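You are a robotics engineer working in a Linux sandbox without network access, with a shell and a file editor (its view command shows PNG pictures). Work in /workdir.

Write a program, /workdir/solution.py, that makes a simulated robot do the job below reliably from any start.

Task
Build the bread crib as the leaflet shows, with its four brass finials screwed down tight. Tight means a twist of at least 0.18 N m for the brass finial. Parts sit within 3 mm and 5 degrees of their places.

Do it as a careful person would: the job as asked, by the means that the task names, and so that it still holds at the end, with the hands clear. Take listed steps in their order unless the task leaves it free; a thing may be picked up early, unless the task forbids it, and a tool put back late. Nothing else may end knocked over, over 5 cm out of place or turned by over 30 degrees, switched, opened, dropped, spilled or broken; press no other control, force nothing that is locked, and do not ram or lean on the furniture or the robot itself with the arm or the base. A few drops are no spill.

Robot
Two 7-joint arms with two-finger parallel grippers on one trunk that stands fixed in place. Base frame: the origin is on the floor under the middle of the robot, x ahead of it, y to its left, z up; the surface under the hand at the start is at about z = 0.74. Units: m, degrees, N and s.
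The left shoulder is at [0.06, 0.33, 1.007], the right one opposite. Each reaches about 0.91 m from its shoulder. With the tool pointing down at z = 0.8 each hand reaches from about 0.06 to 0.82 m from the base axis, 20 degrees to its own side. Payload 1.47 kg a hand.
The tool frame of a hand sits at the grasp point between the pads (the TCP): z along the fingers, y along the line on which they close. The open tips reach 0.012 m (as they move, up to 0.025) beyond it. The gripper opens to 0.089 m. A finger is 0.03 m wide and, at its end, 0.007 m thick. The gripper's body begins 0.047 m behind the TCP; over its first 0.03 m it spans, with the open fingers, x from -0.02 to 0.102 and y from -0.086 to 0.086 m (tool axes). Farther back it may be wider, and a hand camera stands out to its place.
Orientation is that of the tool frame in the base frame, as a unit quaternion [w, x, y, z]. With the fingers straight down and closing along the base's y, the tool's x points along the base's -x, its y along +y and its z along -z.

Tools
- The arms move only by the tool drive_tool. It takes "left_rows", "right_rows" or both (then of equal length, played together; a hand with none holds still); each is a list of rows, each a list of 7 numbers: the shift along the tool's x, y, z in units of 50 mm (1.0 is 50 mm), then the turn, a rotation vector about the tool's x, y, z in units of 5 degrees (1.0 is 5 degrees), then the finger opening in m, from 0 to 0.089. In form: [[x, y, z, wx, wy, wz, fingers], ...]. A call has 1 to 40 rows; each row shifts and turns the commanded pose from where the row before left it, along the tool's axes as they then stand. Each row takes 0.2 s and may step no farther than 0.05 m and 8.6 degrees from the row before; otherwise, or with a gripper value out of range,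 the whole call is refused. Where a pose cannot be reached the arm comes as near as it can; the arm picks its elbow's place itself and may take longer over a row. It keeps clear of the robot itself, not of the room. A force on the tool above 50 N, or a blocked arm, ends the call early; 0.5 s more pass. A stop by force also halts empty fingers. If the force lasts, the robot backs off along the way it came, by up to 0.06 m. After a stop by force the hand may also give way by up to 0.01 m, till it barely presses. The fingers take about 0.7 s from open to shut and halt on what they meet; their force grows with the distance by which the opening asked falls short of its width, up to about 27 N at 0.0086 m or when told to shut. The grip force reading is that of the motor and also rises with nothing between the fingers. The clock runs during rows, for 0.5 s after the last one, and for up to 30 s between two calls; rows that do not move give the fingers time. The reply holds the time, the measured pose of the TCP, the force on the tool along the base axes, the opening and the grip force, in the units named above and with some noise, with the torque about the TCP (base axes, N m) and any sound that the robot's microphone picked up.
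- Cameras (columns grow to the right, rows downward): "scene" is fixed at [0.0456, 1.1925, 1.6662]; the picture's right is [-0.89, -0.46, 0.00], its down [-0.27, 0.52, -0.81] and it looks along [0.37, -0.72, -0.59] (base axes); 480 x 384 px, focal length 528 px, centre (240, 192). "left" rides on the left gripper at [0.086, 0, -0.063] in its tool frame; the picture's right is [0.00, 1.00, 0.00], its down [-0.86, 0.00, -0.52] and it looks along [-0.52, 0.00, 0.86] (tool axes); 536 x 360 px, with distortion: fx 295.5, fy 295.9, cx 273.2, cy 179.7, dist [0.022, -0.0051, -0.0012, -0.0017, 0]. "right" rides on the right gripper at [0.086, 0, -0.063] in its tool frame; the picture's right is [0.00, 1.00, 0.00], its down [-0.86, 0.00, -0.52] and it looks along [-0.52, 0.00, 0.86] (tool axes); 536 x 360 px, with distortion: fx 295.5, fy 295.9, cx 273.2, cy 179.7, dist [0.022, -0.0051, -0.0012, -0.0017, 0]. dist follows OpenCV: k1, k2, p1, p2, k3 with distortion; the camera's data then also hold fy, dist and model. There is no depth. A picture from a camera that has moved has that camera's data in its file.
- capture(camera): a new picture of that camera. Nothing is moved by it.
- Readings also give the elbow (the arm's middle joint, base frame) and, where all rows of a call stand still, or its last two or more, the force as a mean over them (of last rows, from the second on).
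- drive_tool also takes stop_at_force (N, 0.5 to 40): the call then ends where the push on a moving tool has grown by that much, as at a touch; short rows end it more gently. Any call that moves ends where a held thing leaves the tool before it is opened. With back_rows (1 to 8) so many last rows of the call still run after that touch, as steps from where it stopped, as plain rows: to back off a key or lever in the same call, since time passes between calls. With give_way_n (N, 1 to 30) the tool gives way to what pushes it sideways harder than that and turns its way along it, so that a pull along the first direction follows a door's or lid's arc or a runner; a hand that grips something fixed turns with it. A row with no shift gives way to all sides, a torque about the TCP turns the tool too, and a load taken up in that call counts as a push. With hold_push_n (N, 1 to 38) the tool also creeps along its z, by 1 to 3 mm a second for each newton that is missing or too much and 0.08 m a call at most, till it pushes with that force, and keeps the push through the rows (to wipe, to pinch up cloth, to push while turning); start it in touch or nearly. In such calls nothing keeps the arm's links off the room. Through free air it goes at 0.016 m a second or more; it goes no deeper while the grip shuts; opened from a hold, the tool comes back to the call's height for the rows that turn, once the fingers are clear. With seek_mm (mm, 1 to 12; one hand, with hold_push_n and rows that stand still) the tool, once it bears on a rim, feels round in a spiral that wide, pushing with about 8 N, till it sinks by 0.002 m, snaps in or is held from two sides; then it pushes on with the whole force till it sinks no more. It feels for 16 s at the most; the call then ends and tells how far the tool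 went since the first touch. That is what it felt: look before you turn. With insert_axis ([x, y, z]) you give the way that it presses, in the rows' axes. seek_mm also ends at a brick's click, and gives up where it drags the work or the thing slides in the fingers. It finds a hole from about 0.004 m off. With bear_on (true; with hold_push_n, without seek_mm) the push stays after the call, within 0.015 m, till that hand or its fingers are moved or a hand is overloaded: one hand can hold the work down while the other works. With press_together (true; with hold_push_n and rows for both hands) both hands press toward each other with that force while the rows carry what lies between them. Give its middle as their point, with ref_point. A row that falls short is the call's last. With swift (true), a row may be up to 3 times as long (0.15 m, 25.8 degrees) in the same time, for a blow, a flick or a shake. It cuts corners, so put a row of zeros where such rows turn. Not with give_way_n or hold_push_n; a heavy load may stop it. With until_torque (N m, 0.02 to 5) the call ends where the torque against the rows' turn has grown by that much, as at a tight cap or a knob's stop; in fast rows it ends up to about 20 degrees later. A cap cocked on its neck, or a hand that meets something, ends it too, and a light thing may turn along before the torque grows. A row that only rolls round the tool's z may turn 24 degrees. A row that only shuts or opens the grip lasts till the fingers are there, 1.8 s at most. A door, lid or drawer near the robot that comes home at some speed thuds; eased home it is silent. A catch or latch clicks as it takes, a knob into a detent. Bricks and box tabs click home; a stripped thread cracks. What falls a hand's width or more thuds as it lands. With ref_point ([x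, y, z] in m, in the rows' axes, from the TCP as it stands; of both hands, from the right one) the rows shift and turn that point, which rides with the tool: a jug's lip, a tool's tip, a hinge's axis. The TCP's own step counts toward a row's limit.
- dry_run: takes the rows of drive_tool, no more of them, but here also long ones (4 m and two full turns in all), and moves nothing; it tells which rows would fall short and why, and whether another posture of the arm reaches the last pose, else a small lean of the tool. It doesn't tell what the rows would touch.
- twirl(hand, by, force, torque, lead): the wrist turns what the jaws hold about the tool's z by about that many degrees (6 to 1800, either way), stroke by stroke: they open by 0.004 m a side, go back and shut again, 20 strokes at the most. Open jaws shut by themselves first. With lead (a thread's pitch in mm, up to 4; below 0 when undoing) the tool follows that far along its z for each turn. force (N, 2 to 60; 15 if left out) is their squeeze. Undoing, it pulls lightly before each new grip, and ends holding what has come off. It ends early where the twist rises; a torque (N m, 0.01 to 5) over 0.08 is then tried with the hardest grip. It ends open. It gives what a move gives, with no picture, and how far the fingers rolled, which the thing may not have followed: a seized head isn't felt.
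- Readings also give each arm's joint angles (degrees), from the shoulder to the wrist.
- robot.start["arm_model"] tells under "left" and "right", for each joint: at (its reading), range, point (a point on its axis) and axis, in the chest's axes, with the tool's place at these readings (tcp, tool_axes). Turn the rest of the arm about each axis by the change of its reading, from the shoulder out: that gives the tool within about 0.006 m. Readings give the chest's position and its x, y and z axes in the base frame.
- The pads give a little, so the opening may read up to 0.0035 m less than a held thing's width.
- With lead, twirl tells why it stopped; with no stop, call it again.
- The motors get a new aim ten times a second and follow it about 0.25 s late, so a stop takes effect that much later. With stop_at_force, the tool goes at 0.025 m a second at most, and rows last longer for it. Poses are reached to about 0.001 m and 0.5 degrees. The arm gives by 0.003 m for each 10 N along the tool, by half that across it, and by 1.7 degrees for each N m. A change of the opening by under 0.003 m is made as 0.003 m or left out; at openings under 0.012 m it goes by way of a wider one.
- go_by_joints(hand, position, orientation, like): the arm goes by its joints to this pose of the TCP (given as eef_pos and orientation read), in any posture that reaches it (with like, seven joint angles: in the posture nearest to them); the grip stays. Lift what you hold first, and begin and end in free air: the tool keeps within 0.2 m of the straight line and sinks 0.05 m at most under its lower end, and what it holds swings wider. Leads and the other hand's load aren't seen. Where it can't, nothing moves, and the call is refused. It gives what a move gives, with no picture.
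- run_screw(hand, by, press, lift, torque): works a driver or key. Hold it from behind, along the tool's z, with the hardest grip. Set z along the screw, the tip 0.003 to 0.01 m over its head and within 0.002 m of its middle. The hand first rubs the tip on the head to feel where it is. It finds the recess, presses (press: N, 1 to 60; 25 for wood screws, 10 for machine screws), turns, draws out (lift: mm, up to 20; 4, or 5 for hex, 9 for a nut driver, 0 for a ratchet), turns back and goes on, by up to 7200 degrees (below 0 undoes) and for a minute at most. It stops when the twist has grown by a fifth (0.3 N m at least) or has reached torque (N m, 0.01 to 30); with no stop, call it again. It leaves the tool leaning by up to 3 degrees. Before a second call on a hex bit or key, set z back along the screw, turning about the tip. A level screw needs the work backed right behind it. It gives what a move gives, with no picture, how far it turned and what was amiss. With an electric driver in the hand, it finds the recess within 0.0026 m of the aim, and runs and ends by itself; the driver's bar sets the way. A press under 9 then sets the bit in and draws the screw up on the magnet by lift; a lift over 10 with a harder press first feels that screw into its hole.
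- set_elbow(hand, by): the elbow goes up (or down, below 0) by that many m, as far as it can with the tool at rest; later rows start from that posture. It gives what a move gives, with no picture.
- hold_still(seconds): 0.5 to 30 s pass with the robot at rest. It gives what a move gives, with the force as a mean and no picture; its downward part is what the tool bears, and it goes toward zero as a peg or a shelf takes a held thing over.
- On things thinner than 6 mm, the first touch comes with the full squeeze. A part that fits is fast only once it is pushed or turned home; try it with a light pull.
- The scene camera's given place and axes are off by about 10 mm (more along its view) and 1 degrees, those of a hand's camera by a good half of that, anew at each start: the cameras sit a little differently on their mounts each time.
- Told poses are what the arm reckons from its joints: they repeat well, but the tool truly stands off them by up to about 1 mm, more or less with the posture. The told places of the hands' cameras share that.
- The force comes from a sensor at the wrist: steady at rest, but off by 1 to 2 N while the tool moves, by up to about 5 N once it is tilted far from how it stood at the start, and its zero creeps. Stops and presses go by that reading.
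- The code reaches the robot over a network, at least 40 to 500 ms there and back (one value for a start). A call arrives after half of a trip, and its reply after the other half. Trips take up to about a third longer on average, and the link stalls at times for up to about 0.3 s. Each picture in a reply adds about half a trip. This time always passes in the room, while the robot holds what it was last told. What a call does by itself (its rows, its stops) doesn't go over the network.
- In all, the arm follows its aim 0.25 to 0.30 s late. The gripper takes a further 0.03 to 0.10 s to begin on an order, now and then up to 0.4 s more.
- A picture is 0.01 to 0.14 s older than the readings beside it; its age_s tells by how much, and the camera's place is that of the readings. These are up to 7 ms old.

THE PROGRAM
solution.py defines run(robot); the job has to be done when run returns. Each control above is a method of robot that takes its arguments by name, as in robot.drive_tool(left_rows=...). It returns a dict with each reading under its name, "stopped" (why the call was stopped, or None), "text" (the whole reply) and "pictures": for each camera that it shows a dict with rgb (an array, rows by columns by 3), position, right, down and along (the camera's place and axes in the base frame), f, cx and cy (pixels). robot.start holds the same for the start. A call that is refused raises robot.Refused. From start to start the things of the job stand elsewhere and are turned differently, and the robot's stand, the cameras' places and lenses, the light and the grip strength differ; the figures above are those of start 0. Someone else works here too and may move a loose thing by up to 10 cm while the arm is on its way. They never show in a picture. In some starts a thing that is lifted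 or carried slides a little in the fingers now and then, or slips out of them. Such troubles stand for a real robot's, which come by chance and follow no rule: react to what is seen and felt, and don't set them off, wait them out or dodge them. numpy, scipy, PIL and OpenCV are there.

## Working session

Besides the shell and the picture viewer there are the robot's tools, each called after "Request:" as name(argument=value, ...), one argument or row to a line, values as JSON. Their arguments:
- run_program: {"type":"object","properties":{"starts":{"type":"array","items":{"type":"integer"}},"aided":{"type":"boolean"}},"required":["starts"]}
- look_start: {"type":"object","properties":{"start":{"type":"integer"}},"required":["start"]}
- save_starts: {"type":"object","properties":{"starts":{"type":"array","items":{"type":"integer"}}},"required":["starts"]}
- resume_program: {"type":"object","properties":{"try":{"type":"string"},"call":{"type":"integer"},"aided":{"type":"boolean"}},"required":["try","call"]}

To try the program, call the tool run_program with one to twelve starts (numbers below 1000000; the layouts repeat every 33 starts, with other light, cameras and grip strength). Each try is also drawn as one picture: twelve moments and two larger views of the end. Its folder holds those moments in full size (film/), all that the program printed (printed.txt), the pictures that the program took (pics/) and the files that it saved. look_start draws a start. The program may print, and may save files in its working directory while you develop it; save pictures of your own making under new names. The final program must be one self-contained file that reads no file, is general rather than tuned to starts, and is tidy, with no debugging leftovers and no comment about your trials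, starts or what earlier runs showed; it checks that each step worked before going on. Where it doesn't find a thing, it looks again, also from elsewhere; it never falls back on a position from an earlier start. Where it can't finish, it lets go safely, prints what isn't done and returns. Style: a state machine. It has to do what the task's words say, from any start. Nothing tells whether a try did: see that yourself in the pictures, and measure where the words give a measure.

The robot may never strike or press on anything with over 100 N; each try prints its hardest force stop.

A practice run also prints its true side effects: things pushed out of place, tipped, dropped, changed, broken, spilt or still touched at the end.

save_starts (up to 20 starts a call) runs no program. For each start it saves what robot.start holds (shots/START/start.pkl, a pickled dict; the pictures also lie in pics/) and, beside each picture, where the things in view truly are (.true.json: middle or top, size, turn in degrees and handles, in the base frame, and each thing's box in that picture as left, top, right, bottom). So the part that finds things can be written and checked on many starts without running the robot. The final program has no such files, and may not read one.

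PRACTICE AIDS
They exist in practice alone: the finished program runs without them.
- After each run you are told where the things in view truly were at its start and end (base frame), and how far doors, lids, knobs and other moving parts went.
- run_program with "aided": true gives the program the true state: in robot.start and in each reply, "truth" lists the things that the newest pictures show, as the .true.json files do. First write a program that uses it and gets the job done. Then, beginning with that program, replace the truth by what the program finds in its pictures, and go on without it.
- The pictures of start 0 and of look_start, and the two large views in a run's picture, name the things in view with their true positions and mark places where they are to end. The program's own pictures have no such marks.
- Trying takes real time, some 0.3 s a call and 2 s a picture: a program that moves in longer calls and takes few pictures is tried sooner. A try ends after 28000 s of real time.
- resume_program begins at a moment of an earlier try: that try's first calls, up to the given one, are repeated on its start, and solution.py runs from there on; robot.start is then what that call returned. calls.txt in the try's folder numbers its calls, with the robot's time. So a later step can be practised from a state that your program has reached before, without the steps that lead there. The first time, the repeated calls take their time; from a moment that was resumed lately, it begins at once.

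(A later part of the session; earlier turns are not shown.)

```bash
cd /workdir && for r in 011 012 013 014 015 016; do echo == $r; wc -l runs/${r}_start0/printed.txt; tail -n 14 runs/${r}_start0/printed.txt | cut -c1-260; done; ls runs/016_start0; cat xlib.py | head -60
```

```text
== 011
48 runs/011_start0/printed.txt
open   r 658.8 [0.3392 0.1104 0.8975] e [-0.1  0.3 -4.2] [ 0.2  0.1 72.2] F [0.1, 0.0, -0.2] T [0.0, 0.03, 0.0] w 0.0355 0.1 
roll   r 662.0 [0.3391 0.111  0.8978] e [-0.2  0.9 -3.9] [0.1 0.  0.3] F [0.3, 0.3, 0.1] T [-0.02, 0.04, 0.01] w 0.0355 0.0 
[51.4, 13.9, 6.7, 111.4, -2.0, 54.7, -142.9] 1.9
shut   r 663.6 [0.3395 0.1105 0.8969] e [ 0.2  0.4 -4.8] [0.1 0.  0. ] F [0.3, -0.1, -0.3] T [-0.02, 0.01, -0.02] w 0.0257 26.7 
roll   r 668.3 [0.3389 0.1106 0.896 ] e [-0.4  0.5 -5.7] [ 0.3 -0.1 71.9] F [0.0, 1.2, -2.2] T [0.03, -0.01, -0.01] w 0.0257 27.2 
[80.3, 15.1, -24.3, 111.7, 7.6, 54.6, 138.7] 27.6
open   r 670.2 [0.3393 0.1109 0.8967] e [ 0.   0.8 -5. ] [ 0.2 -0.  72. ] F [-0.1, -0.1, -0.3] T [0.02, -0.01, 0.0] w 0.036 0.0 
roll   r 673.4 [0.3396 0.1115 0.8968] e [ 0.3  1.4 -4.9] [ 0.  -0.1  0.1] F [0.2, 0.3, -0.1] T [-0.02, 0.04, 0.0] w 0.036 0.1 
[51.1, 14.2, 7.1, 111.3, -2.3, 54.7, -142.4] 1.8
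shut   r 675.0 [0.3389 0.1104 0.8959] e [-0.4  0.3 -5.8] [ 0.  -0.1  0. ] F [0.3, -0.4, -0.2] T [-0.07, 0.01, 0.01] w 0.0257 26.9 
roll   r 677.6 [0.3389 0.1103 0.8955] e [-0.4  0.2 -6.2] [   0.     0.  -139.9] F [-0.1, 0.2, -0.1] T [-0.01, -0.01, -0.04] w 0.0257 26.4 ['stopped in row 8 (right hand): the torque grew by the amount asked; the commanded pose is now the measured one']
[64.2, 14.1, -7.1, 111.6, 2.3, 54.4, -5.7] 13.1
twirl  r 709.2 [0.3392 0.1108 0.8949] e [ 0.3  0.5 -0.6] [ 0.3 -0.1  0.3] F [0.5, -0.2, -0.3] T [0.03, 0.09, 0.01] w 0.0388 0.2 ['fingers rolled: 360.0', 'strokes: 4']
by     r 711.7 [0.3385 0.1102 0.9995] e [-0.7 -0.6 -0.5] [ 0.2 -0.   0.1] F [0.0, -0.1, -0.4] T [0.01, 0.02, 0.01] w 0.0388 0.0 
== 012
51 runs/012_start0/printed.txt
669.3 [0.3395, 0.1093, 0.9] [0.2, 0.3, -0.2] [-0.04, 0.03, 0.0] -74.8 0.0 0.8 None 
670.7 [0.3394, 0.1094, 0.8996] [0.3, 0.0, -0.4] [0.01, 0.05, 0.0] -71.7 0.0 3.5 None 
672.0 [0.3394, 0.1095, 0.8997] [0.4, -0.1, -0.4] [0.03, 0.07, 0.0] -68.6 0.0 0.7 None 
673.4 [0.3392, 0.1095, 0.8997] [0.3, -0.2, 0.0] [0.03, 0.05, 0.0] -65.8 0.0 1.5 None 
674.7 [0.3392, 0.1096, 0.8999] [-0.1, -0.1, -0.3] [0.03, -0.01, 0.0] -62.7 0.0 0.9 None 
676.0 [0.3392, 0.1096, 0.8999] [0.3, -0.1, -0.5] [0.02, 0.05, 0.0] -59.7 0.0 0.7 None 
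677.4 [0.3392, 0.1094, 0.8999] [0.3, 0.2, -0.5] [-0.02, 0.05, 0.01] -56.8 0.0 0.8 None 
678.8 [0.3393, 0.1094, 0.8995] [0.1, 0.1, -0.3] [-0.01, 0.02, -0.01] -53.5 0.0 4.4 None 
680.1 [0.3394, 0.1094, 0.8996] [0.3, 0.1, -0.6] [-0.01, 0.05, 0.0] -50.7 0.0 7.1 None 
681.4 [0.3394, 0.1094, 0.8997] [0.2, -0.4, -0.2] [0.06, 0.05, 0.0] -47.9 0.0 0.7 None 
682.8 [0.3393, 0.1095, 0.8997] [0.2, 0.4, -0.5] [-0.05, 0.04, 0.01] -44.8 0.0 0.7 None 
684.1 [0.3392, 0.1096, 0.8997] [0.3, 0.1, -0.3] [-0.01, 0.05, 0.01] -41.8 0.0 1.3 None 
685.5 [0.3394, 0.1095, 0.8998] [-0.1, 0.1, -0.3] [-0.01, -0.01, 0.0] -38.8 0.0 0.7 None 
686.8 [0.3392, 0.1096, 0.8998] [0.1, -0.2, -0.3] [0.04, 0.03, 0.0] -35.7 0.0 0.7 None 
== 013
55 runs/013_start0/printed.txt
895.0 [0.5469, 0.1121, 0.9076] [0.2, -0.4, -0.6] [0.06, 0.04, 0.01] -72.3 0.0 0.8 None ['stops so far']
896.3 [0.5469, 0.1121, 0.9075] [0.3, -0.1, -0.7] [0.02, 0.05, 0.01] -70.3 0.0 0.7 None ['stops so far']
897.6 [0.5468, 0.1122, 0.9075] [0.0, -0.3, -0.7] [0.05, 0.01, 0.01] -68.5 0.0 0.7 None ['stops so far']
899.0 [0.5468, 0.1122, 0.9075] [-0.1, -0.2, -0.3] [0.03, -0.01, 0.01] -66.6 0.0 0.8 None ['stops so far']
900.3 [0.5467, 0.1122, 0.9075] [0.0, -0.2, -0.5] [0.03, 0.0, 0.0] -64.4 0.0 0.7 None ['stops so far']
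901.7 [0.5469, 0.1121, 0.9073] [0.4, 0.1, -0.3] [-0.02, 0.07, 0.0] -62.6 0.0 0.7 None ['stops so far']
903.0 [0.547, 0.1119, 0.9072] [0.4, -0.1, -0.6] [0.01, 0.06, 0.0] -60.6 0.0 0.7 None ['stops so far']
904.4 [0.5469, 0.112, 0.9072] [0.5, 0.2, -0.9] [-0.03, 0.07, 0.0] -58.7 0.0 0.7 None ['stops so far']
905.7 [0.5469, 0.112, 0.9072] [0.5, 0.0, -0.4] [-0.01, 0.09, 0.0] -56.7 0.0 0.8 None ['stops so far']
907.0 [0.5468, 0.1119, 0.9075] [0.0, -0.4, -0.7] [0.05, 0.0, 0.0] -55.0 0.0 0.7 None ['stops so far']
908.4 [0.5467, 0.1119, 0.9073] [0.2, -0.2, -0.5] [0.02, 0.04, 0.0] -52.8 0.0 0.7 None ['stops so far']
909.7 [0.5467, 0.1119, 0.9073] [-0.1, -0.1, -0.4] [0.01, -0.01, 0.0] -51.0 0.0 0.7 None ['stops so far']
grip   r 911.6 [0.5465 0.1116 0.907 ] e [-0.2 -0.3 -0.3] [-0.1  0.1  0. ] F [-0.6, -1.7, -0.7] T [0.0, 0.06, -0.01] w 0.0396 0.1 ['stops so far: 1, the hardest at 50 N']
by     r 913.5 [0.5463 0.1127 0.9998] e [-0.4  0.8 -0.2] [0. 0. 0.] F [0.1, -0.3, -0.5] T [0.06, 0.02, 0.0] w 0.0399 0.2 ['stops so far: 1, the hardest at 50 N']
== 014
60 runs/014_start0/printed.txt
706.6 [0.3382, 0.1091, 0.8972] [0.2, 0.7, -0.7] [-0.04, 0.0, 0.17] -15.1 0.0257 26.6 6.7 None []
708.1 [0.3382, 0.1092, 0.8971] [-0.2, 0.1, -0.5] [0.02, 0.08, 0.04] 0.5 0.0257 27.0 7.1 None []
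709.6 [0.338, 0.1092, 0.897] [-0.1, 0.1, -0.2] [-0.02, 0.0, -0.06] 16.3 0.0257 26.6 6.7 None []
711.2 [0.3378, 0.1093, 0.897] [0.2, 0.6, 0.3] [-0.03, 0.01, 0.17] 32.1 0.026 27.1 6.2 None []
712.7 [0.3379, 0.1096, 0.8968] [-0.3, 0.5, -0.4] [-0.08, 0.01, 0.2] 47.8 0.0257 26.4 6.4 None []
714.3 [0.3376, 0.1098, 0.8968] [-0.4, 2.3, -0.6] [0.03, 0.02, 0.1] 63.7 0.0257 26.7 6.4 None []
715.8 [0.338, 0.1099, 0.8968] [-0.2, 0.1, -0.2] [0.1, -0.04, 0.11] 78.4 0.026 26.5 6.4 None []
717.4 [0.3378, 0.1101, 0.8967] [-0.3, 1.4, -0.3] [0.02, 0.08, 0.13] 94.3 0.0257 26.8 6.3 None []
718.9 [0.3385, 0.1092, 0.8969] [1.6, -0.4, 0.4] [0.07, -0.02, 0.08] 110.2 0.0257 26.9 6.3 None []
720.5 [0.3386, 0.1091, 0.8968] [2.3, 1.4, -0.3] [-0.08, 0.14, 0.01] 125.9 0.0257 26.6 6.3 None []
722.0 [0.3385, 0.1093, 0.897] [0.4, 0.6, -0.2] [0.0, -0.05, 0.15] 141.1 0.0257 26.7 6.0 None []
726.4 [0.3377, 0.1095, 0.8967] [0.0, 0.0, 0.0] [0.03, 0.1, 0.0] -140.1 0.026 27.0 6.3 None []
grip   r 727.8 [0.3377 0.1095 0.8967] e [0. 0. 0.] [-0.  -0.  -0.6] F [0.3, 0.2, -0.2] T [-0.03, 0.06, 0.01] w 0.0399 0.1 
by     r 729.9 [0.3376 0.1095 0.9994] e [-0.1  0.  -0.6] [-0.  -0.  -0.6] F [0.1, 0.0, -0.9] T [0.0, 0.04, 0.01] w 0.0399 0.1 
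== 015
35 runs/015_start0/printed.txt
680.3 [0.338, 0.1111, 0.8935] [0.0, 0.1, -0.3] [0.04, 0.02, -0.05] -81.8 0.0257 24 stopped in row 14 (right hand): the torque grew by the amoun [] []
682.2 [0.338, 0.1111, 0.8934] [-0.3, -1.0, 0.9] [-0.1, 0.13, 0.06] -81.9 0.0257 8  [] []
683.6 [0.338, 0.1111, 0.8934] [-0.2, 0.1, -0.3] [0.03, 0.0, -0.06] -81.4 0.0257 7 stopped in row 3 (right hand): the torque grew by the amount [] []
685.5 [0.3379, 0.1112, 0.8935] [0.7, 1.0, -0.3] [-0.07, 0.12, 0.0] -81.5 0.0257 9  [] []
687.0 [0.3378, 0.1115, 0.8934] [0.2, 0.8, -0.5] [-0.03, 0.02, -0.07] -80.7 0.0257 7 stopped in row 3 (right hand): the torque grew by the amount [] []
688.8 [0.3377, 0.1115, 0.8934] [0.0, -0.2, 0.4] [-0.15, 0.14, 0.04] -80.8 0.0257 8  [] []
695.1 [0.338, 0.1117, 0.8932] [-0.1, -0.1, -0.7] [0.04, -0.04, 0.13] -51.7 0.0257 26  [] [(0.878, -49.0)]
697.0 [0.338, 0.1117, 0.8932] [0.2, 0.4, -0.4] [0.03, -0.12, 0.03] -51.2 0.0257 8  [] [(0.878, -49.0)]
703.7 [0.3383, 0.1113, 0.893] [1.0, -2.0, 0.4] [0.0, 0.02, 0.08] -22.1 0.0257 28  [] [(0.878, -50.0)]
705.6 [0.338, 0.1115, 0.8931] [0.6, 1.4, -0.5] [0.0, -0.05, 0.01] -22.1 0.0257 8  [] [(0.878, -50.0)]
723.1 [0.3386, 0.1113, 0.8932] [0.2, 0.0, -0.3] [0.0, 0.05, 0.01] 8.1 0.0388 55 the twist at the wrist rose to the torque asked for [('fingers rolled', 47.0), ('strokes', 2)] [(0.878, -50.0)]
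732.6 [0.3382, 0.1105, 0.8925] [-0.1, 0.0, -0.3] [0.01, -0.01, 0.01] 128.4 0.0388 32  [('fingers rolled', 120.0), ('strokes', 2)] [(0.878, -51.0)]
grip   r 734.1 [0.3383 0.1105 0.8926] e [0.1 0.  0.1] [ 0.  -0.2 -0. ] F [0.0, -0.2, -0.3] T [0.03, 0.02, 0.01] w 0.0388 0.0 
by     r 736.2 [0.3373 0.1105 1.0007] e [-0.9  0.   0.7] [ 0.  -0.2 -0. ] F [0.3, -0.1, -0.5] T [0.03, 0.06, 0.01] w 0.0388 0.1 
== 016
54 runs/016_start0/printed.txt
706.0 0.8933 [-1.0, -2.2, 0.3] -0.02 -84.2 0.0257 9  [] [] [-179.0, -158.0, 60.0, -53.0, 107.0]
707.6 0.8932 [-2.2, -1.9, 0.3] -0.14 -86.6 0.0257 8  [] [] [-179.0, -158.0, 60.0, -53.0, 107.0]
709.3 0.8932 [-2.5, -4.0, 1.0] -0.1 -90.1 0.0257 8  [] [(0.878, -34.0)] [-179.0, -158.0, 60.0, -53.0, 107.0]
711.0 0.8931 [-2.1, -3.8, 0.2] -0.07 -92.9 0.0257 8  [] [(0.878, -34.0)] [-179.0, -158.0, 60.0, -53.0, 107.0]
712.6 0.893 [-2.6, -2.9, 0.9] -0.09 -95.5 0.0257 8  [] [(0.878, -34.0)] [-179.0, -158.0, 60.0, 107.0]
714.3 0.8929 [-2.4, -3.0, 0.5] -0.12 -98.8 0.0257 8  [] [(0.878, -33.0)] [-179.0, -158.0, 60.0, 107.0]
716.0 0.8929 [-2.6, -2.3, 0.1] -0.17 -101.4 0.0257 8  [] [(0.878, -33.0)] [-179.0, -158.0, 60.0, 107.0]
717.6 0.8928 [-3.0, -4.3, 1.0] -0.14 -104.5 0.0257 8  [] [(0.878, -33.0)] [-179.0, -158.0, 60.0, 107.0]
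719.3 0.8928 [-1.1, -2.7, -0.3] -0.14 -107.3 0.0257 7  [] [(0.878, -33.0)] [-179.0, -158.0, 60.0, 107.0]
721.6 0.8927 [0.0, -0.4, 0.0] -0.03 -142.1 0.0257 10  [] [(0.878, -12.0)] [-179.0, -158.0, 60.0, -53.0, 107.0]
twirl
737.5 0.8925 [0.1, 0.0, -0.5] 0.0 -96.3 0.0388 54 the twist at the wrist rose to the torque asked for [('fingers rolled', 31.0), ('strokes', 2)] [(0.878, -32.0)] [-180.0, -158.0, 60.0, 107.0]
grip   r 738.9 [0.3392 0.1104 0.8925] e [0. 0. 0.] [0. 0. 0.] F [0.0, 0.0, -0.4] T [0.0, 0.01, 0.01] w 0.0388 0.1 
by     r 741.1 [0.3389 0.1106 1.0003] e [-0.3  0.2  0.3] [0. 0. 0.] F [0.1, -0.3, -0.5] T [0.05, 0.02, 0.01] w 0.0388 0.0 
calls.txt
film
film.png
pics
printed.txt
shots.pkl
solution.py
import numpy as np, time, os, sys, pickle
from scipy.spatial.transform import Rotation as Rot
np.set_printoptions(precision=4,suppress=True,linewidth=200)
def pose(r,h):
    q=r[h+'_orientation']
    return np.array(r[h+'_eef_pos']),Rot.from_quat([q[1],q[2],q[3],q[0]]).as_matrix()
D=np.diag([-1.,1,-1])
def Rz(a): return Rot.from_euler('z',a,degrees=True).as_matrix()
def Ry(a): return Rot.from_euler('y',a,degrees=True).as_matrix()
def Rx(a): return Rot.from_euler('x',a,degrees=True).as_matrix()
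def down(yaw=0,tilt=0,roll=0): return Rz(yaw)@Ry(-tilt)@Rx(roll)@D
SH={'left':np.array([0.06,0.33,0]),'right':np.array([0.06,-0.33,0])}
def polar(h,p,R):
    d=p-SH[h];az=np.degrees(np.arctan2(d[1],d[0]));L=Rz(-az)@R;z=L[:,2]
    ax=np.cross([0,0,-1],z);s=np.linalg.norm(ax);lean=ax/max(s,1e-9)*np.arctan2(s,-z[2])
    x=Rot.from_rotvec(-lean).apply(L[:,0])
    return np.array([np.hypot(d[0],d[1]),az,p[2],np.degrees(np.arctan2(x[1],x[0])),*np.degrees(lean[:2])])
def unpolar(h,c):
    return SH[h]+Rz(c[1])@[c[0],0,c[2]],Rz(c[1])@Rot.from_rotvec([c[4],c[5],0],degrees=True).as_matrix()@Rz(c[3])@np.diag([1.,-1,-1])
class X:
    def __init__(s,robot):
        s.robot=robot;s.r=robot.start;s.shots=[];s.g={h:(s.r[h+'_grip_width'] if s.r[h+'_grasp_force']<5 else 0.) for h in SH}
        s.cmd={h:pose(s.r,h) for h in SH};s.quiet=False
    def play(s,h,poses,g=None,tag='go',**kw):
        if g is not None: s.g[h]=g
        while poses:
            p0,R0=s.cmd[h];rows=[]
            for p,R in poses[:40]:
                rows.append([float(x) for x in list(R0.T@(p-p0)/0.05)+list(np.degrees(Rot.from_matrix(R0.T@R).as_rotvec())/5)+[s.g[h]]]);p0,R0=p,R
            s.cmd[h]=(p0,R0);poses=poses[40:]
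            s.r=s.robot.drive_tool(**{h+'_rows':rows},**kw)
            if tag and not poses or s.r['stopped']: s.rep(h,tag)
            if s.r['stopped'] or 'hold_push_n' in kw or 'give_way_n' in kw: s.cmd[h]=pose(s.r,h);return
    def go(s,h,p,R=None,g=None,still=1,tag='',**kw):
        R=s.cmd[h][1] if R is None else R
        a,b=polar(h,*s.cmd[h]),polar(h,np.array(p,float),R);d=b-a
        n=int(max(1,np.ceil(np.linalg.norm([d[0],np.radians(d[1])*max(a[0],b[0]),d[2]])/0.04),np.ceil((abs(d[1]+d[3])+np.hypot(d[4],d[5])+0.5*abs(d[1]))/8)))
        poses=[unpolar(h,a+d*k/n) for k in range(1,n+1)]
        s.play(h,poses+[poses[-1]]*still,g,tag,**kw)
    def by(s,h,d,step=0.02,g=None,still=1,tag='by',**kw):
        p,R=s.cmd[h];d=np.array(d,float);n=max(1,int(np.ceil(np.linalg.norm(d)/step-1e-6)))
        poses=[(p+d*k/n,R) for k in range(1,n+1)]
        s.play(h,poses+[poses[-1]]*still,g,tag,**kw)
    def toz(s,h,z,**kw): s.by(h,[0,0,z-s.cmd[h][0][2]],**kw)
    def grip(s,h,g,tag='grip'): s.play(h,[s.cmd[h]]*2,g,tag)
    def sync(s,h,p=None,R=None):
        p=s.cmd[h][0] if p is None else np.array(p,float);R=s.cmd[h][1] if R is None else R
        q=Rot.from_matrix(R).as_quat()
        s.r=s.robot.go_by_joints(hand=h,position=[float(v) for v in p],orientation=[float(q[i]) for i in (3,0,1,2)],like=s.r[h+'_joint angles']);s.cmd[h]=(p,R)
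    def rep(s,h,tag):
        p,R=pose(s.r,h)
        extra=[l for l in s.r['text'].split('\n') if not l.startswith(('t:','left_','right_','chest','left joints','right joints'))]
        print('%-6s'%tag,h[0],s.r['t'],p,'e',((p-s.cmd[h][0])*1000).round(1),np.degrees(Rot.from_matrix(R@s.cmd[h][1].T).as_rotvec()).round(1),'F',s.r[h+'_force'],'T',s.r[h+'_torque'],'w',s.r[h+'_grip_width'],s.r[h+'_grasp_force'],extra or '')
    def cap(s,h,tag=''):
        c=s.robot.capture(camera=h)['pictures'][h]
        s.shots.append(dict(cam=h,tag=tag,pic=c,r={k:v for k,v in s.r.items() if k!='pictures'}))
        pickle.dump(s.shots,open('shots.pkl','wb'))
B=np.array([0.4427,0.1641,0]);BY=0.72
def bp(a,b,z): return B+Rz(BY)@[a*1e-3,b*1e-3,z]
```

```bash
cd /workdir && sed -n '/^def run/,$p' runs/016_start0/solution.py; head -41 runs/016_start0/printed.txt | cut -c1-200; head -22 runs/015_start0/printed.txt | cut -c1-200
```

```text
def run(robot):
    x=X(robot);h='right'
    def fin(s,r,tw):
        x.go(h,[*s,1.0],down(-90),g=0.045,tag='');x.toz(h,0.82,tag='');x.sync(h);x.toz(h,0.769,tag='');x.grip(h,0,tag='');x.toz(h,1.0,tag='')
        p=bp(*r,1.0);az=np.degrees(np.arctan2(p[1]+0.33,p[0]-0.06))
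        x.go(h,p,down(az+180+tw),tag='');x.toz(h,0.92,tag='');x.sync(h);x.cap(h,'over')
        x.by(h,[0,0,-0.025],step=0.001,stop_at_force=5)
    def rows(a,dz,g,step=24,still=0):
        n=max(1,int(np.ceil(abs(a)/step)))
        return [[0,0,dz/0.05/n,0,0,a/5/n,g] for k in range(n)]+[[0,0,0,0,0,0,g]]*still
    F=[0,0]
    def rep(t):
        c=robot.capture(camera=h);tr=c['truth'];tr=tr['things'] if isinstance(tr,dict) else tr
        f=[(q['centre'][2],q['yaw']) for q in tr if 'finial' in q['name'] and q['centre'][2]>0.8]
        if f: F[:]=f[0]
        print(x.r['t'],x.r['right_eef_pos'][2],x.r['right_force'],x.r['right_torque'][2],x.r['right_joint angles'][6],x.r['right_grip_width'],round(time.time()-t),(x.r['stopped'] or '')[:60],[(k,x.r[k]) for k in x.r if not k.startswith(('left','right','chest','stopped','text','t','pictures'))],f,[q['yaw'] for q in tr if 'base' in q['name'] or 'post' in q['name']])
    def do(R,**kw):
        t=time.time();x.r=robot.drive_tool(right_rows=R,**kw);rep(t)
    def back(a,dz=None): do(rows(0,0,0.034)+rows(-a,0,0.034)+rows(0,a/360e3 if dz is None else dz,0.034)+rows(0,0,0))
    fin((0.494,-0.088),(-104,-52),156)
    j0=x.r['right_joint angles'][6]
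    for k in range(9):
        do(rows(288,0,0));back(288)
        if F[0]<=0.8795: break
    a=(F[1]-(-48+50))%360
    if a>288: do(rows(288,0,0));back(288);a-=288
    do(rows(a,0,0));back(a)
    for k in range(16): do(rows(4,0,0,step=2,still=1))
    print('fast');back(64,0);do(rows(48,0,0));back(48,0);do(rows(72,0,0,step=6));back(72,0)
    print('undo');do(rows(0,0,0.034)+rows(70,0,0.034)+rows(0,0,0))
    for k in range(8): do(rows(-3,0,0,step=1.5,still=1))
    do(rows(-36,0,0,step=6))
    print('twirl')
    t=time.time();x.r=robot.twirl(hand=h,by=120,force=60,torque=0.2);rep(t)
    x.cmd[h]=pose(x.r,h);x.grip(h,0.04);x.toz(h,1.0);x.cap(h,'end')
by     r 599.3 [0.3395 0.1105 0.899 ] e [ 0.1 -0.3  4. ] [-0.1 -0.1  0.2] F [0.5, -0.5, -0.8] T [-0.01, 0.1, 0.01] w 0.0257 26.8 ["stopped in row 23 (right hand): the force on the tool changed by as m
602.4 0.8982 [-2.6, -1.8, -2.4] 0.02 128.4 0.0257 20  [] [(0.884, 46.0)] [-179.0, -157.0, 60.0, 107.0]
607.2 0.8978 [0.7, -0.3, 0.0] 0.02 -153.6 0.0257 8  [] [] [-179.0, -158.0, 60.0, -52.0, 107.0]
610.7 0.8971 [-2.5, -1.8, 0.0] 0.02 128.2 0.0257 16  [] [(0.883, 118.0)] [-179.0, -158.0, 60.0, 107.0]
615.4 0.897 [1.6, -0.5, -0.2] 0.03 -153.3 0.0257 8  [] [] [-179.0, -158.0, 60.0, -53.0, 107.0]
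618.8 0.8964 [-1.8, 0.9, -0.2] 0.0 127.8 0.0257 15  [] [(0.882, -171.0)] [-179.0, -158.0, 60.0, 107.0]
623.7 0.897 [0.5, -1.4, 0.1] 0.02 -153.8 0.0257 7  [] [] [-179.0, -158.0, 60.0, -53.0, 107.0]
627.1 0.8961 [-2.5, 0.0, 0.5] 0.02 128.5 0.0257 15  [] [(0.881, -100.0)] [-179.0, -158.0, 60.0, 107.0]
631.9 0.8954 [-0.8, 0.4, -0.1] 0.03 -153.5 0.0257 8  [] [] [-179.0, -158.0, 60.0, -53.0, 107.0]
635.4 0.8948 [-2.5, 1.1, -0.5] 0.02 128.0 0.0257 18  [] [(0.88, -28.0)] [-179.0, -158.0, 60.0, 107.0]
640.2 0.8946 [0.6, -0.6, -0.2] 0.03 -153.3 0.0257 8  [] [] [-179.0, -158.0, 60.0, -53.0, 107.0]
643.6 0.8939 [-2.1, 0.7, -0.3] 0.01 127.6 0.0257 16  [] [(0.88, 44.0)] [-179.0, -158.0, 60.0, 107.0]
648.4 0.8935 [0.8, -0.4, -0.6] -0.01 -153.5 0.0257 8  [] [] [-179.0, -158.0, 60.0, -53.0, 107.0]
651.9 0.8931 [-2.0, 1.4, -0.4] 0.01 127.2 0.0257 18  [] [(0.879, 116.0)] [-179.0, -157.0, 60.0, 107.0]
656.6 0.893 [0.4, -1.0, 0.1] 0.0 -152.9 0.0257 8  [] [] [-179.0, -157.0, 60.0, -53.0, 107.0]
658.7 0.8928 [-2.1, -3.3, 0.8] 0.05 -41.8 0.0257 12  [] [(0.878, 2.0)] [-180.0, -158.0, 60.0, 107.0]
662.5 0.8936 [-0.4, 0.4, -0.1] 0.04 -152.8 0.0257 9  [] [] [-179.0, -158.0, 60.0, -53.0, 107.0]
664.2 0.8936 [-0.4, -0.7, 2.3] 0.03 -148.9 0.0257 7  [] [] [-179.0, -158.0, 60.0, -53.0, 107.0]
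665.9 0.8935 [-0.1, -0.4, 2.3] 0.06 -145.0 0.0257 7  [] [] [-179.0, -158.0, 60.0, -53.0, 107.0]
667.5 0.8935 [-0.6, -0.4, 2.1] 0.06 -141.1 0.0257 7  [] [(0.878, -10.0)] [-179.0, -158.0, 60.0, -53.0, 107.0]
669.2 0.8935 [-0.4, -0.7, 2.7] 0.07 -137.0 0.0257 7  [] [(0.878, -14.0)] [-179.0, -158.0, 60.0, 107.0]
670.8 0.8935 [0.3, 0.2, 0.1] 0.06 -133.3 0.0257 8  [] [(0.878, -18.0)] [-179.0, -158.0, 60.0, 107.0]
672.5 0.8935 [0.1, 0.1, -0.4] 0.08 -129.3 0.0257 8  [] [(0.878, -22.0)] [-179.0, -158.0, 60.0, 107.0]
674.1 0.8935 [0.2, -0.1, -0.3] 0.14 -125.4 0.0257 9  [] [(0.878, -25.0)] [-179.0, -158.0, 60.0, 107.0]
675.8 0.8933 [0.2, -0.3, -0.2] 0.2 -121.4 0.0257 10  [] [(0.878, -28.0)] [-179.0, -158.0, 60.0, 107.0]
677.4 0.8933 [1.0, -1.9, -0.5] 0.16 -118.1 0.0257 9  [] [(0.878, -30.0)] [-179.0, -158.0, 60.0, 107.0]
679.1 0.8933 [0.1, 0.0, -0.2] 0.18 -114.3 0.0257 9  [] [(0.878, -30.0)] [-179.0, -158.0, 60.0, 107.0]
680.7 0.8932 [0.4, -0.1, -0.7] 0.17 -110.5 0.0257 8  [] [(0.878, -30.0)] [-179.0, -158.0, 60.0, 107.0]
682.4 0.8932 [0.4, -2.2, -0.2] 0.05 -106.2 0.0257 8  [] [(0.878, -30.0)] [-179.0, -158.0, 60.0, 107.0]
684.0 0.8932 [-0.9, -2.4, 0.3] 0.13 -102.6 0.0257 9  [] [(0.878, -30.0)] [-179.0, -158.0, 60.0, 107.0]
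685.7 0.8932 [-0.9, -2.7, 0.8] 0.21 -98.6 0.0257 9  [] [(0.878, -31.0)] [-179.0, -158.0, 60.0, 107.0]
687.3 0.8931 [-0.3, -2.5, -0.3] 0.19 -94.5 0.0257 9  [] [(0.878, -31.0)] [-179.0, -158.0, 60.0, 107.0]
689.0 0.8931 [-2.0, -2.8, 0.1] 0.16 -90.9 0.0257 8  [] [(0.878, -31.0)] [-179.0, -158.0, 60.0, -53.0, 107.0]
fast
692.3 0.8931 [-0.1, 0.5, -0.3] 0.09 -152.5 0.0257 10  [] [] [-179.0, -158.0, 60.0, -53.0, 107.0]
693.8 0.8925 [-0.5, -2.6, 0.4] 0.15 -105.8 0.0257 8  [] [(0.878, -34.0)] [-179.0, -158.0, 60.0, 107.0]
696.7 0.893 [-0.3, 0.4, 0.4] 0.03 -152.9 0.0257 9  [] [] [-179.0, -158.0, 60.0, -53.0, 107.0]
700.1 0.8925 [-1.1, -1.8, -0.6] 0.05 -82.3 0.0257 17  [] [] [-180.0, -158.0, 60.0, -53.0, 107.0]
703.1 0.8929 [-0.7, 0.9, -0.4] 0.0 -153.0 0.0257 9  [] [] [-179.0, -158.0, 60.0, -53.0, 107.0]
undo
706.0 0.8933 [-1.0, -2.2, 0.3] -0.02 -84.2 0.0257 9  [] [] [-179.0, -158.0, 60.0, -53.0, 107.0]
by     r 599.1 [0.3396 0.1108 0.9004] e [0.2 0.  5.4] [ 0.1  0.1 -0.1] F [0.5, 0.4, -0.1] T [-0.06, 0.06, 0.01] w 0.0257 26.9 ["stopped in row 24 (right hand): the force on the tool changed by as much
602.3 [0.3391, 0.1109, 0.8995] [-2.5, -1.4, -2.8] [0.03, 0.0, 0.02] 138.5 0.0257 18  [] [(0.884, 34.0)]
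607.0 [0.3394, 0.1105, 0.8995] [0.3, -0.6, -0.5] [-0.04, 0.05, 0.01] -142.8 0.0257 8  [] [(0.884, 34.0)]
610.5 [0.3388, 0.1109, 0.8986] [-1.4, -1.2, -0.6] [-0.01, 0.12, 0.02] 138.9 0.0257 16  [] [(0.883, 105.0)]
615.2 [0.3391, 0.1106, 0.8987] [0.7, -0.2, -0.2] [0.01, 0.06, 0.02] -142.7 0.0257 8  [] [(0.883, 105.0)]
618.7 [0.339, 0.111, 0.8978] [-2.1, -1.5, -0.5] [-0.02, 0.01, 0.02] 138.6 0.0257 15  [] [(0.882, 177.0)]
623.4 [0.3392, 0.1107, 0.8974] [0.4, 0.0, -0.8] [-0.03, 0.06, 0.04] -142.6 0.0257 6  [] [(0.882, 176.0)]
627.0 [0.3388, 0.1107, 0.8966] [-2.8, -1.5, -0.4] [-0.02, 0.0, 0.02] 138.9 0.0257 13  [] [(0.881, -112.0)]
631.8 [0.3391, 0.1104, 0.897] [-1.0, -1.0, 0.9] [-0.02, 0.0, 0.01] -142.3 0.0257 7  [] [(0.881, -112.0)]
635.5 [0.3388, 0.1107, 0.8962] [-2.8, -1.2, -0.2] [-0.01, 0.01, 0.02] 138.9 0.0257 15  [] [(0.88, -40.0)]
640.2 [0.339, 0.1107, 0.8962] [0.8, -0.8, -0.1] [-0.03, 0.08, 0.02] -142.6 0.0257 8  [] [(0.88, -40.0)]
643.7 [0.3389, 0.1109, 0.8956] [-2.7, 0.1, -0.4] [0.05, 0.01, 0.02] 138.5 0.0257 16  [] [(0.88, 32.0)]
648.4 [0.3394, 0.1109, 0.8957] [0.7, -0.7, 0.0] [-0.03, 0.05, 0.02] -142.7 0.0257 8  [] [(0.88, 31.0)]
652.4 [0.3389, 0.1108, 0.8947] [-1.7, 1.3, 0.1] [-0.04, -0.05, 0.03] 138.4 0.0257 18  [] [(0.879, 104.0)]
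657.1 [0.3395, 0.1103, 0.8942] [-0.4, -2.2, -0.4] [0.0, 0.01, 0.02] -142.3 0.0257 8  [] [(0.879, 104.0)]
659.7 [0.3385, 0.1115, 0.8942] [0.9, 1.6, -0.1] [-0.02, 0.1, -0.09] 4.0 0.0257 13 stopped in row 8 (right hand): the torque grew by the amount [] [(0.878, -48.0)]
663.4 [0.3378, 0.1107, 0.8938] [0.7, 0.3, -0.5] [0.0, 0.05, 0.01] -139.9 0.0257 8  [] [(0.878, -48.0)]
666.3 [0.3381, 0.1109, 0.8938] [0.0, 0.1, -0.2] [-0.04, 0.0, 0.15] -130.5 0.0257 12  [] [(0.878, -48.0)]
669.1 [0.3377, 0.1109, 0.8937] [-0.3, -0.1, 0.0] [0.01, -0.03, 0.09] -120.6 0.0257 12  [] [(0.878, -48.0)]
672.0 [0.338, 0.111, 0.8936] [0.6, 0.3, -0.1] [0.06, 0.05, 0.03] -110.6 0.0257 12  [] [(0.878, -48.0)]
674.9 [0.3376, 0.1112, 0.8936] [-2.9, -0.5, 1.0] [-0.01, 0.09, 0.14] -101.1 0.0257 12  [] [(0.878, -48.0)]
680.3 [0.338, 0.1111, 0.8935] [0.0, 0.1, -0.3] [0.04, 0.02, -0.05] -81.8 0.0257 24 stopped in row 14 (right hand): the torque grew by the amoun [] []
```

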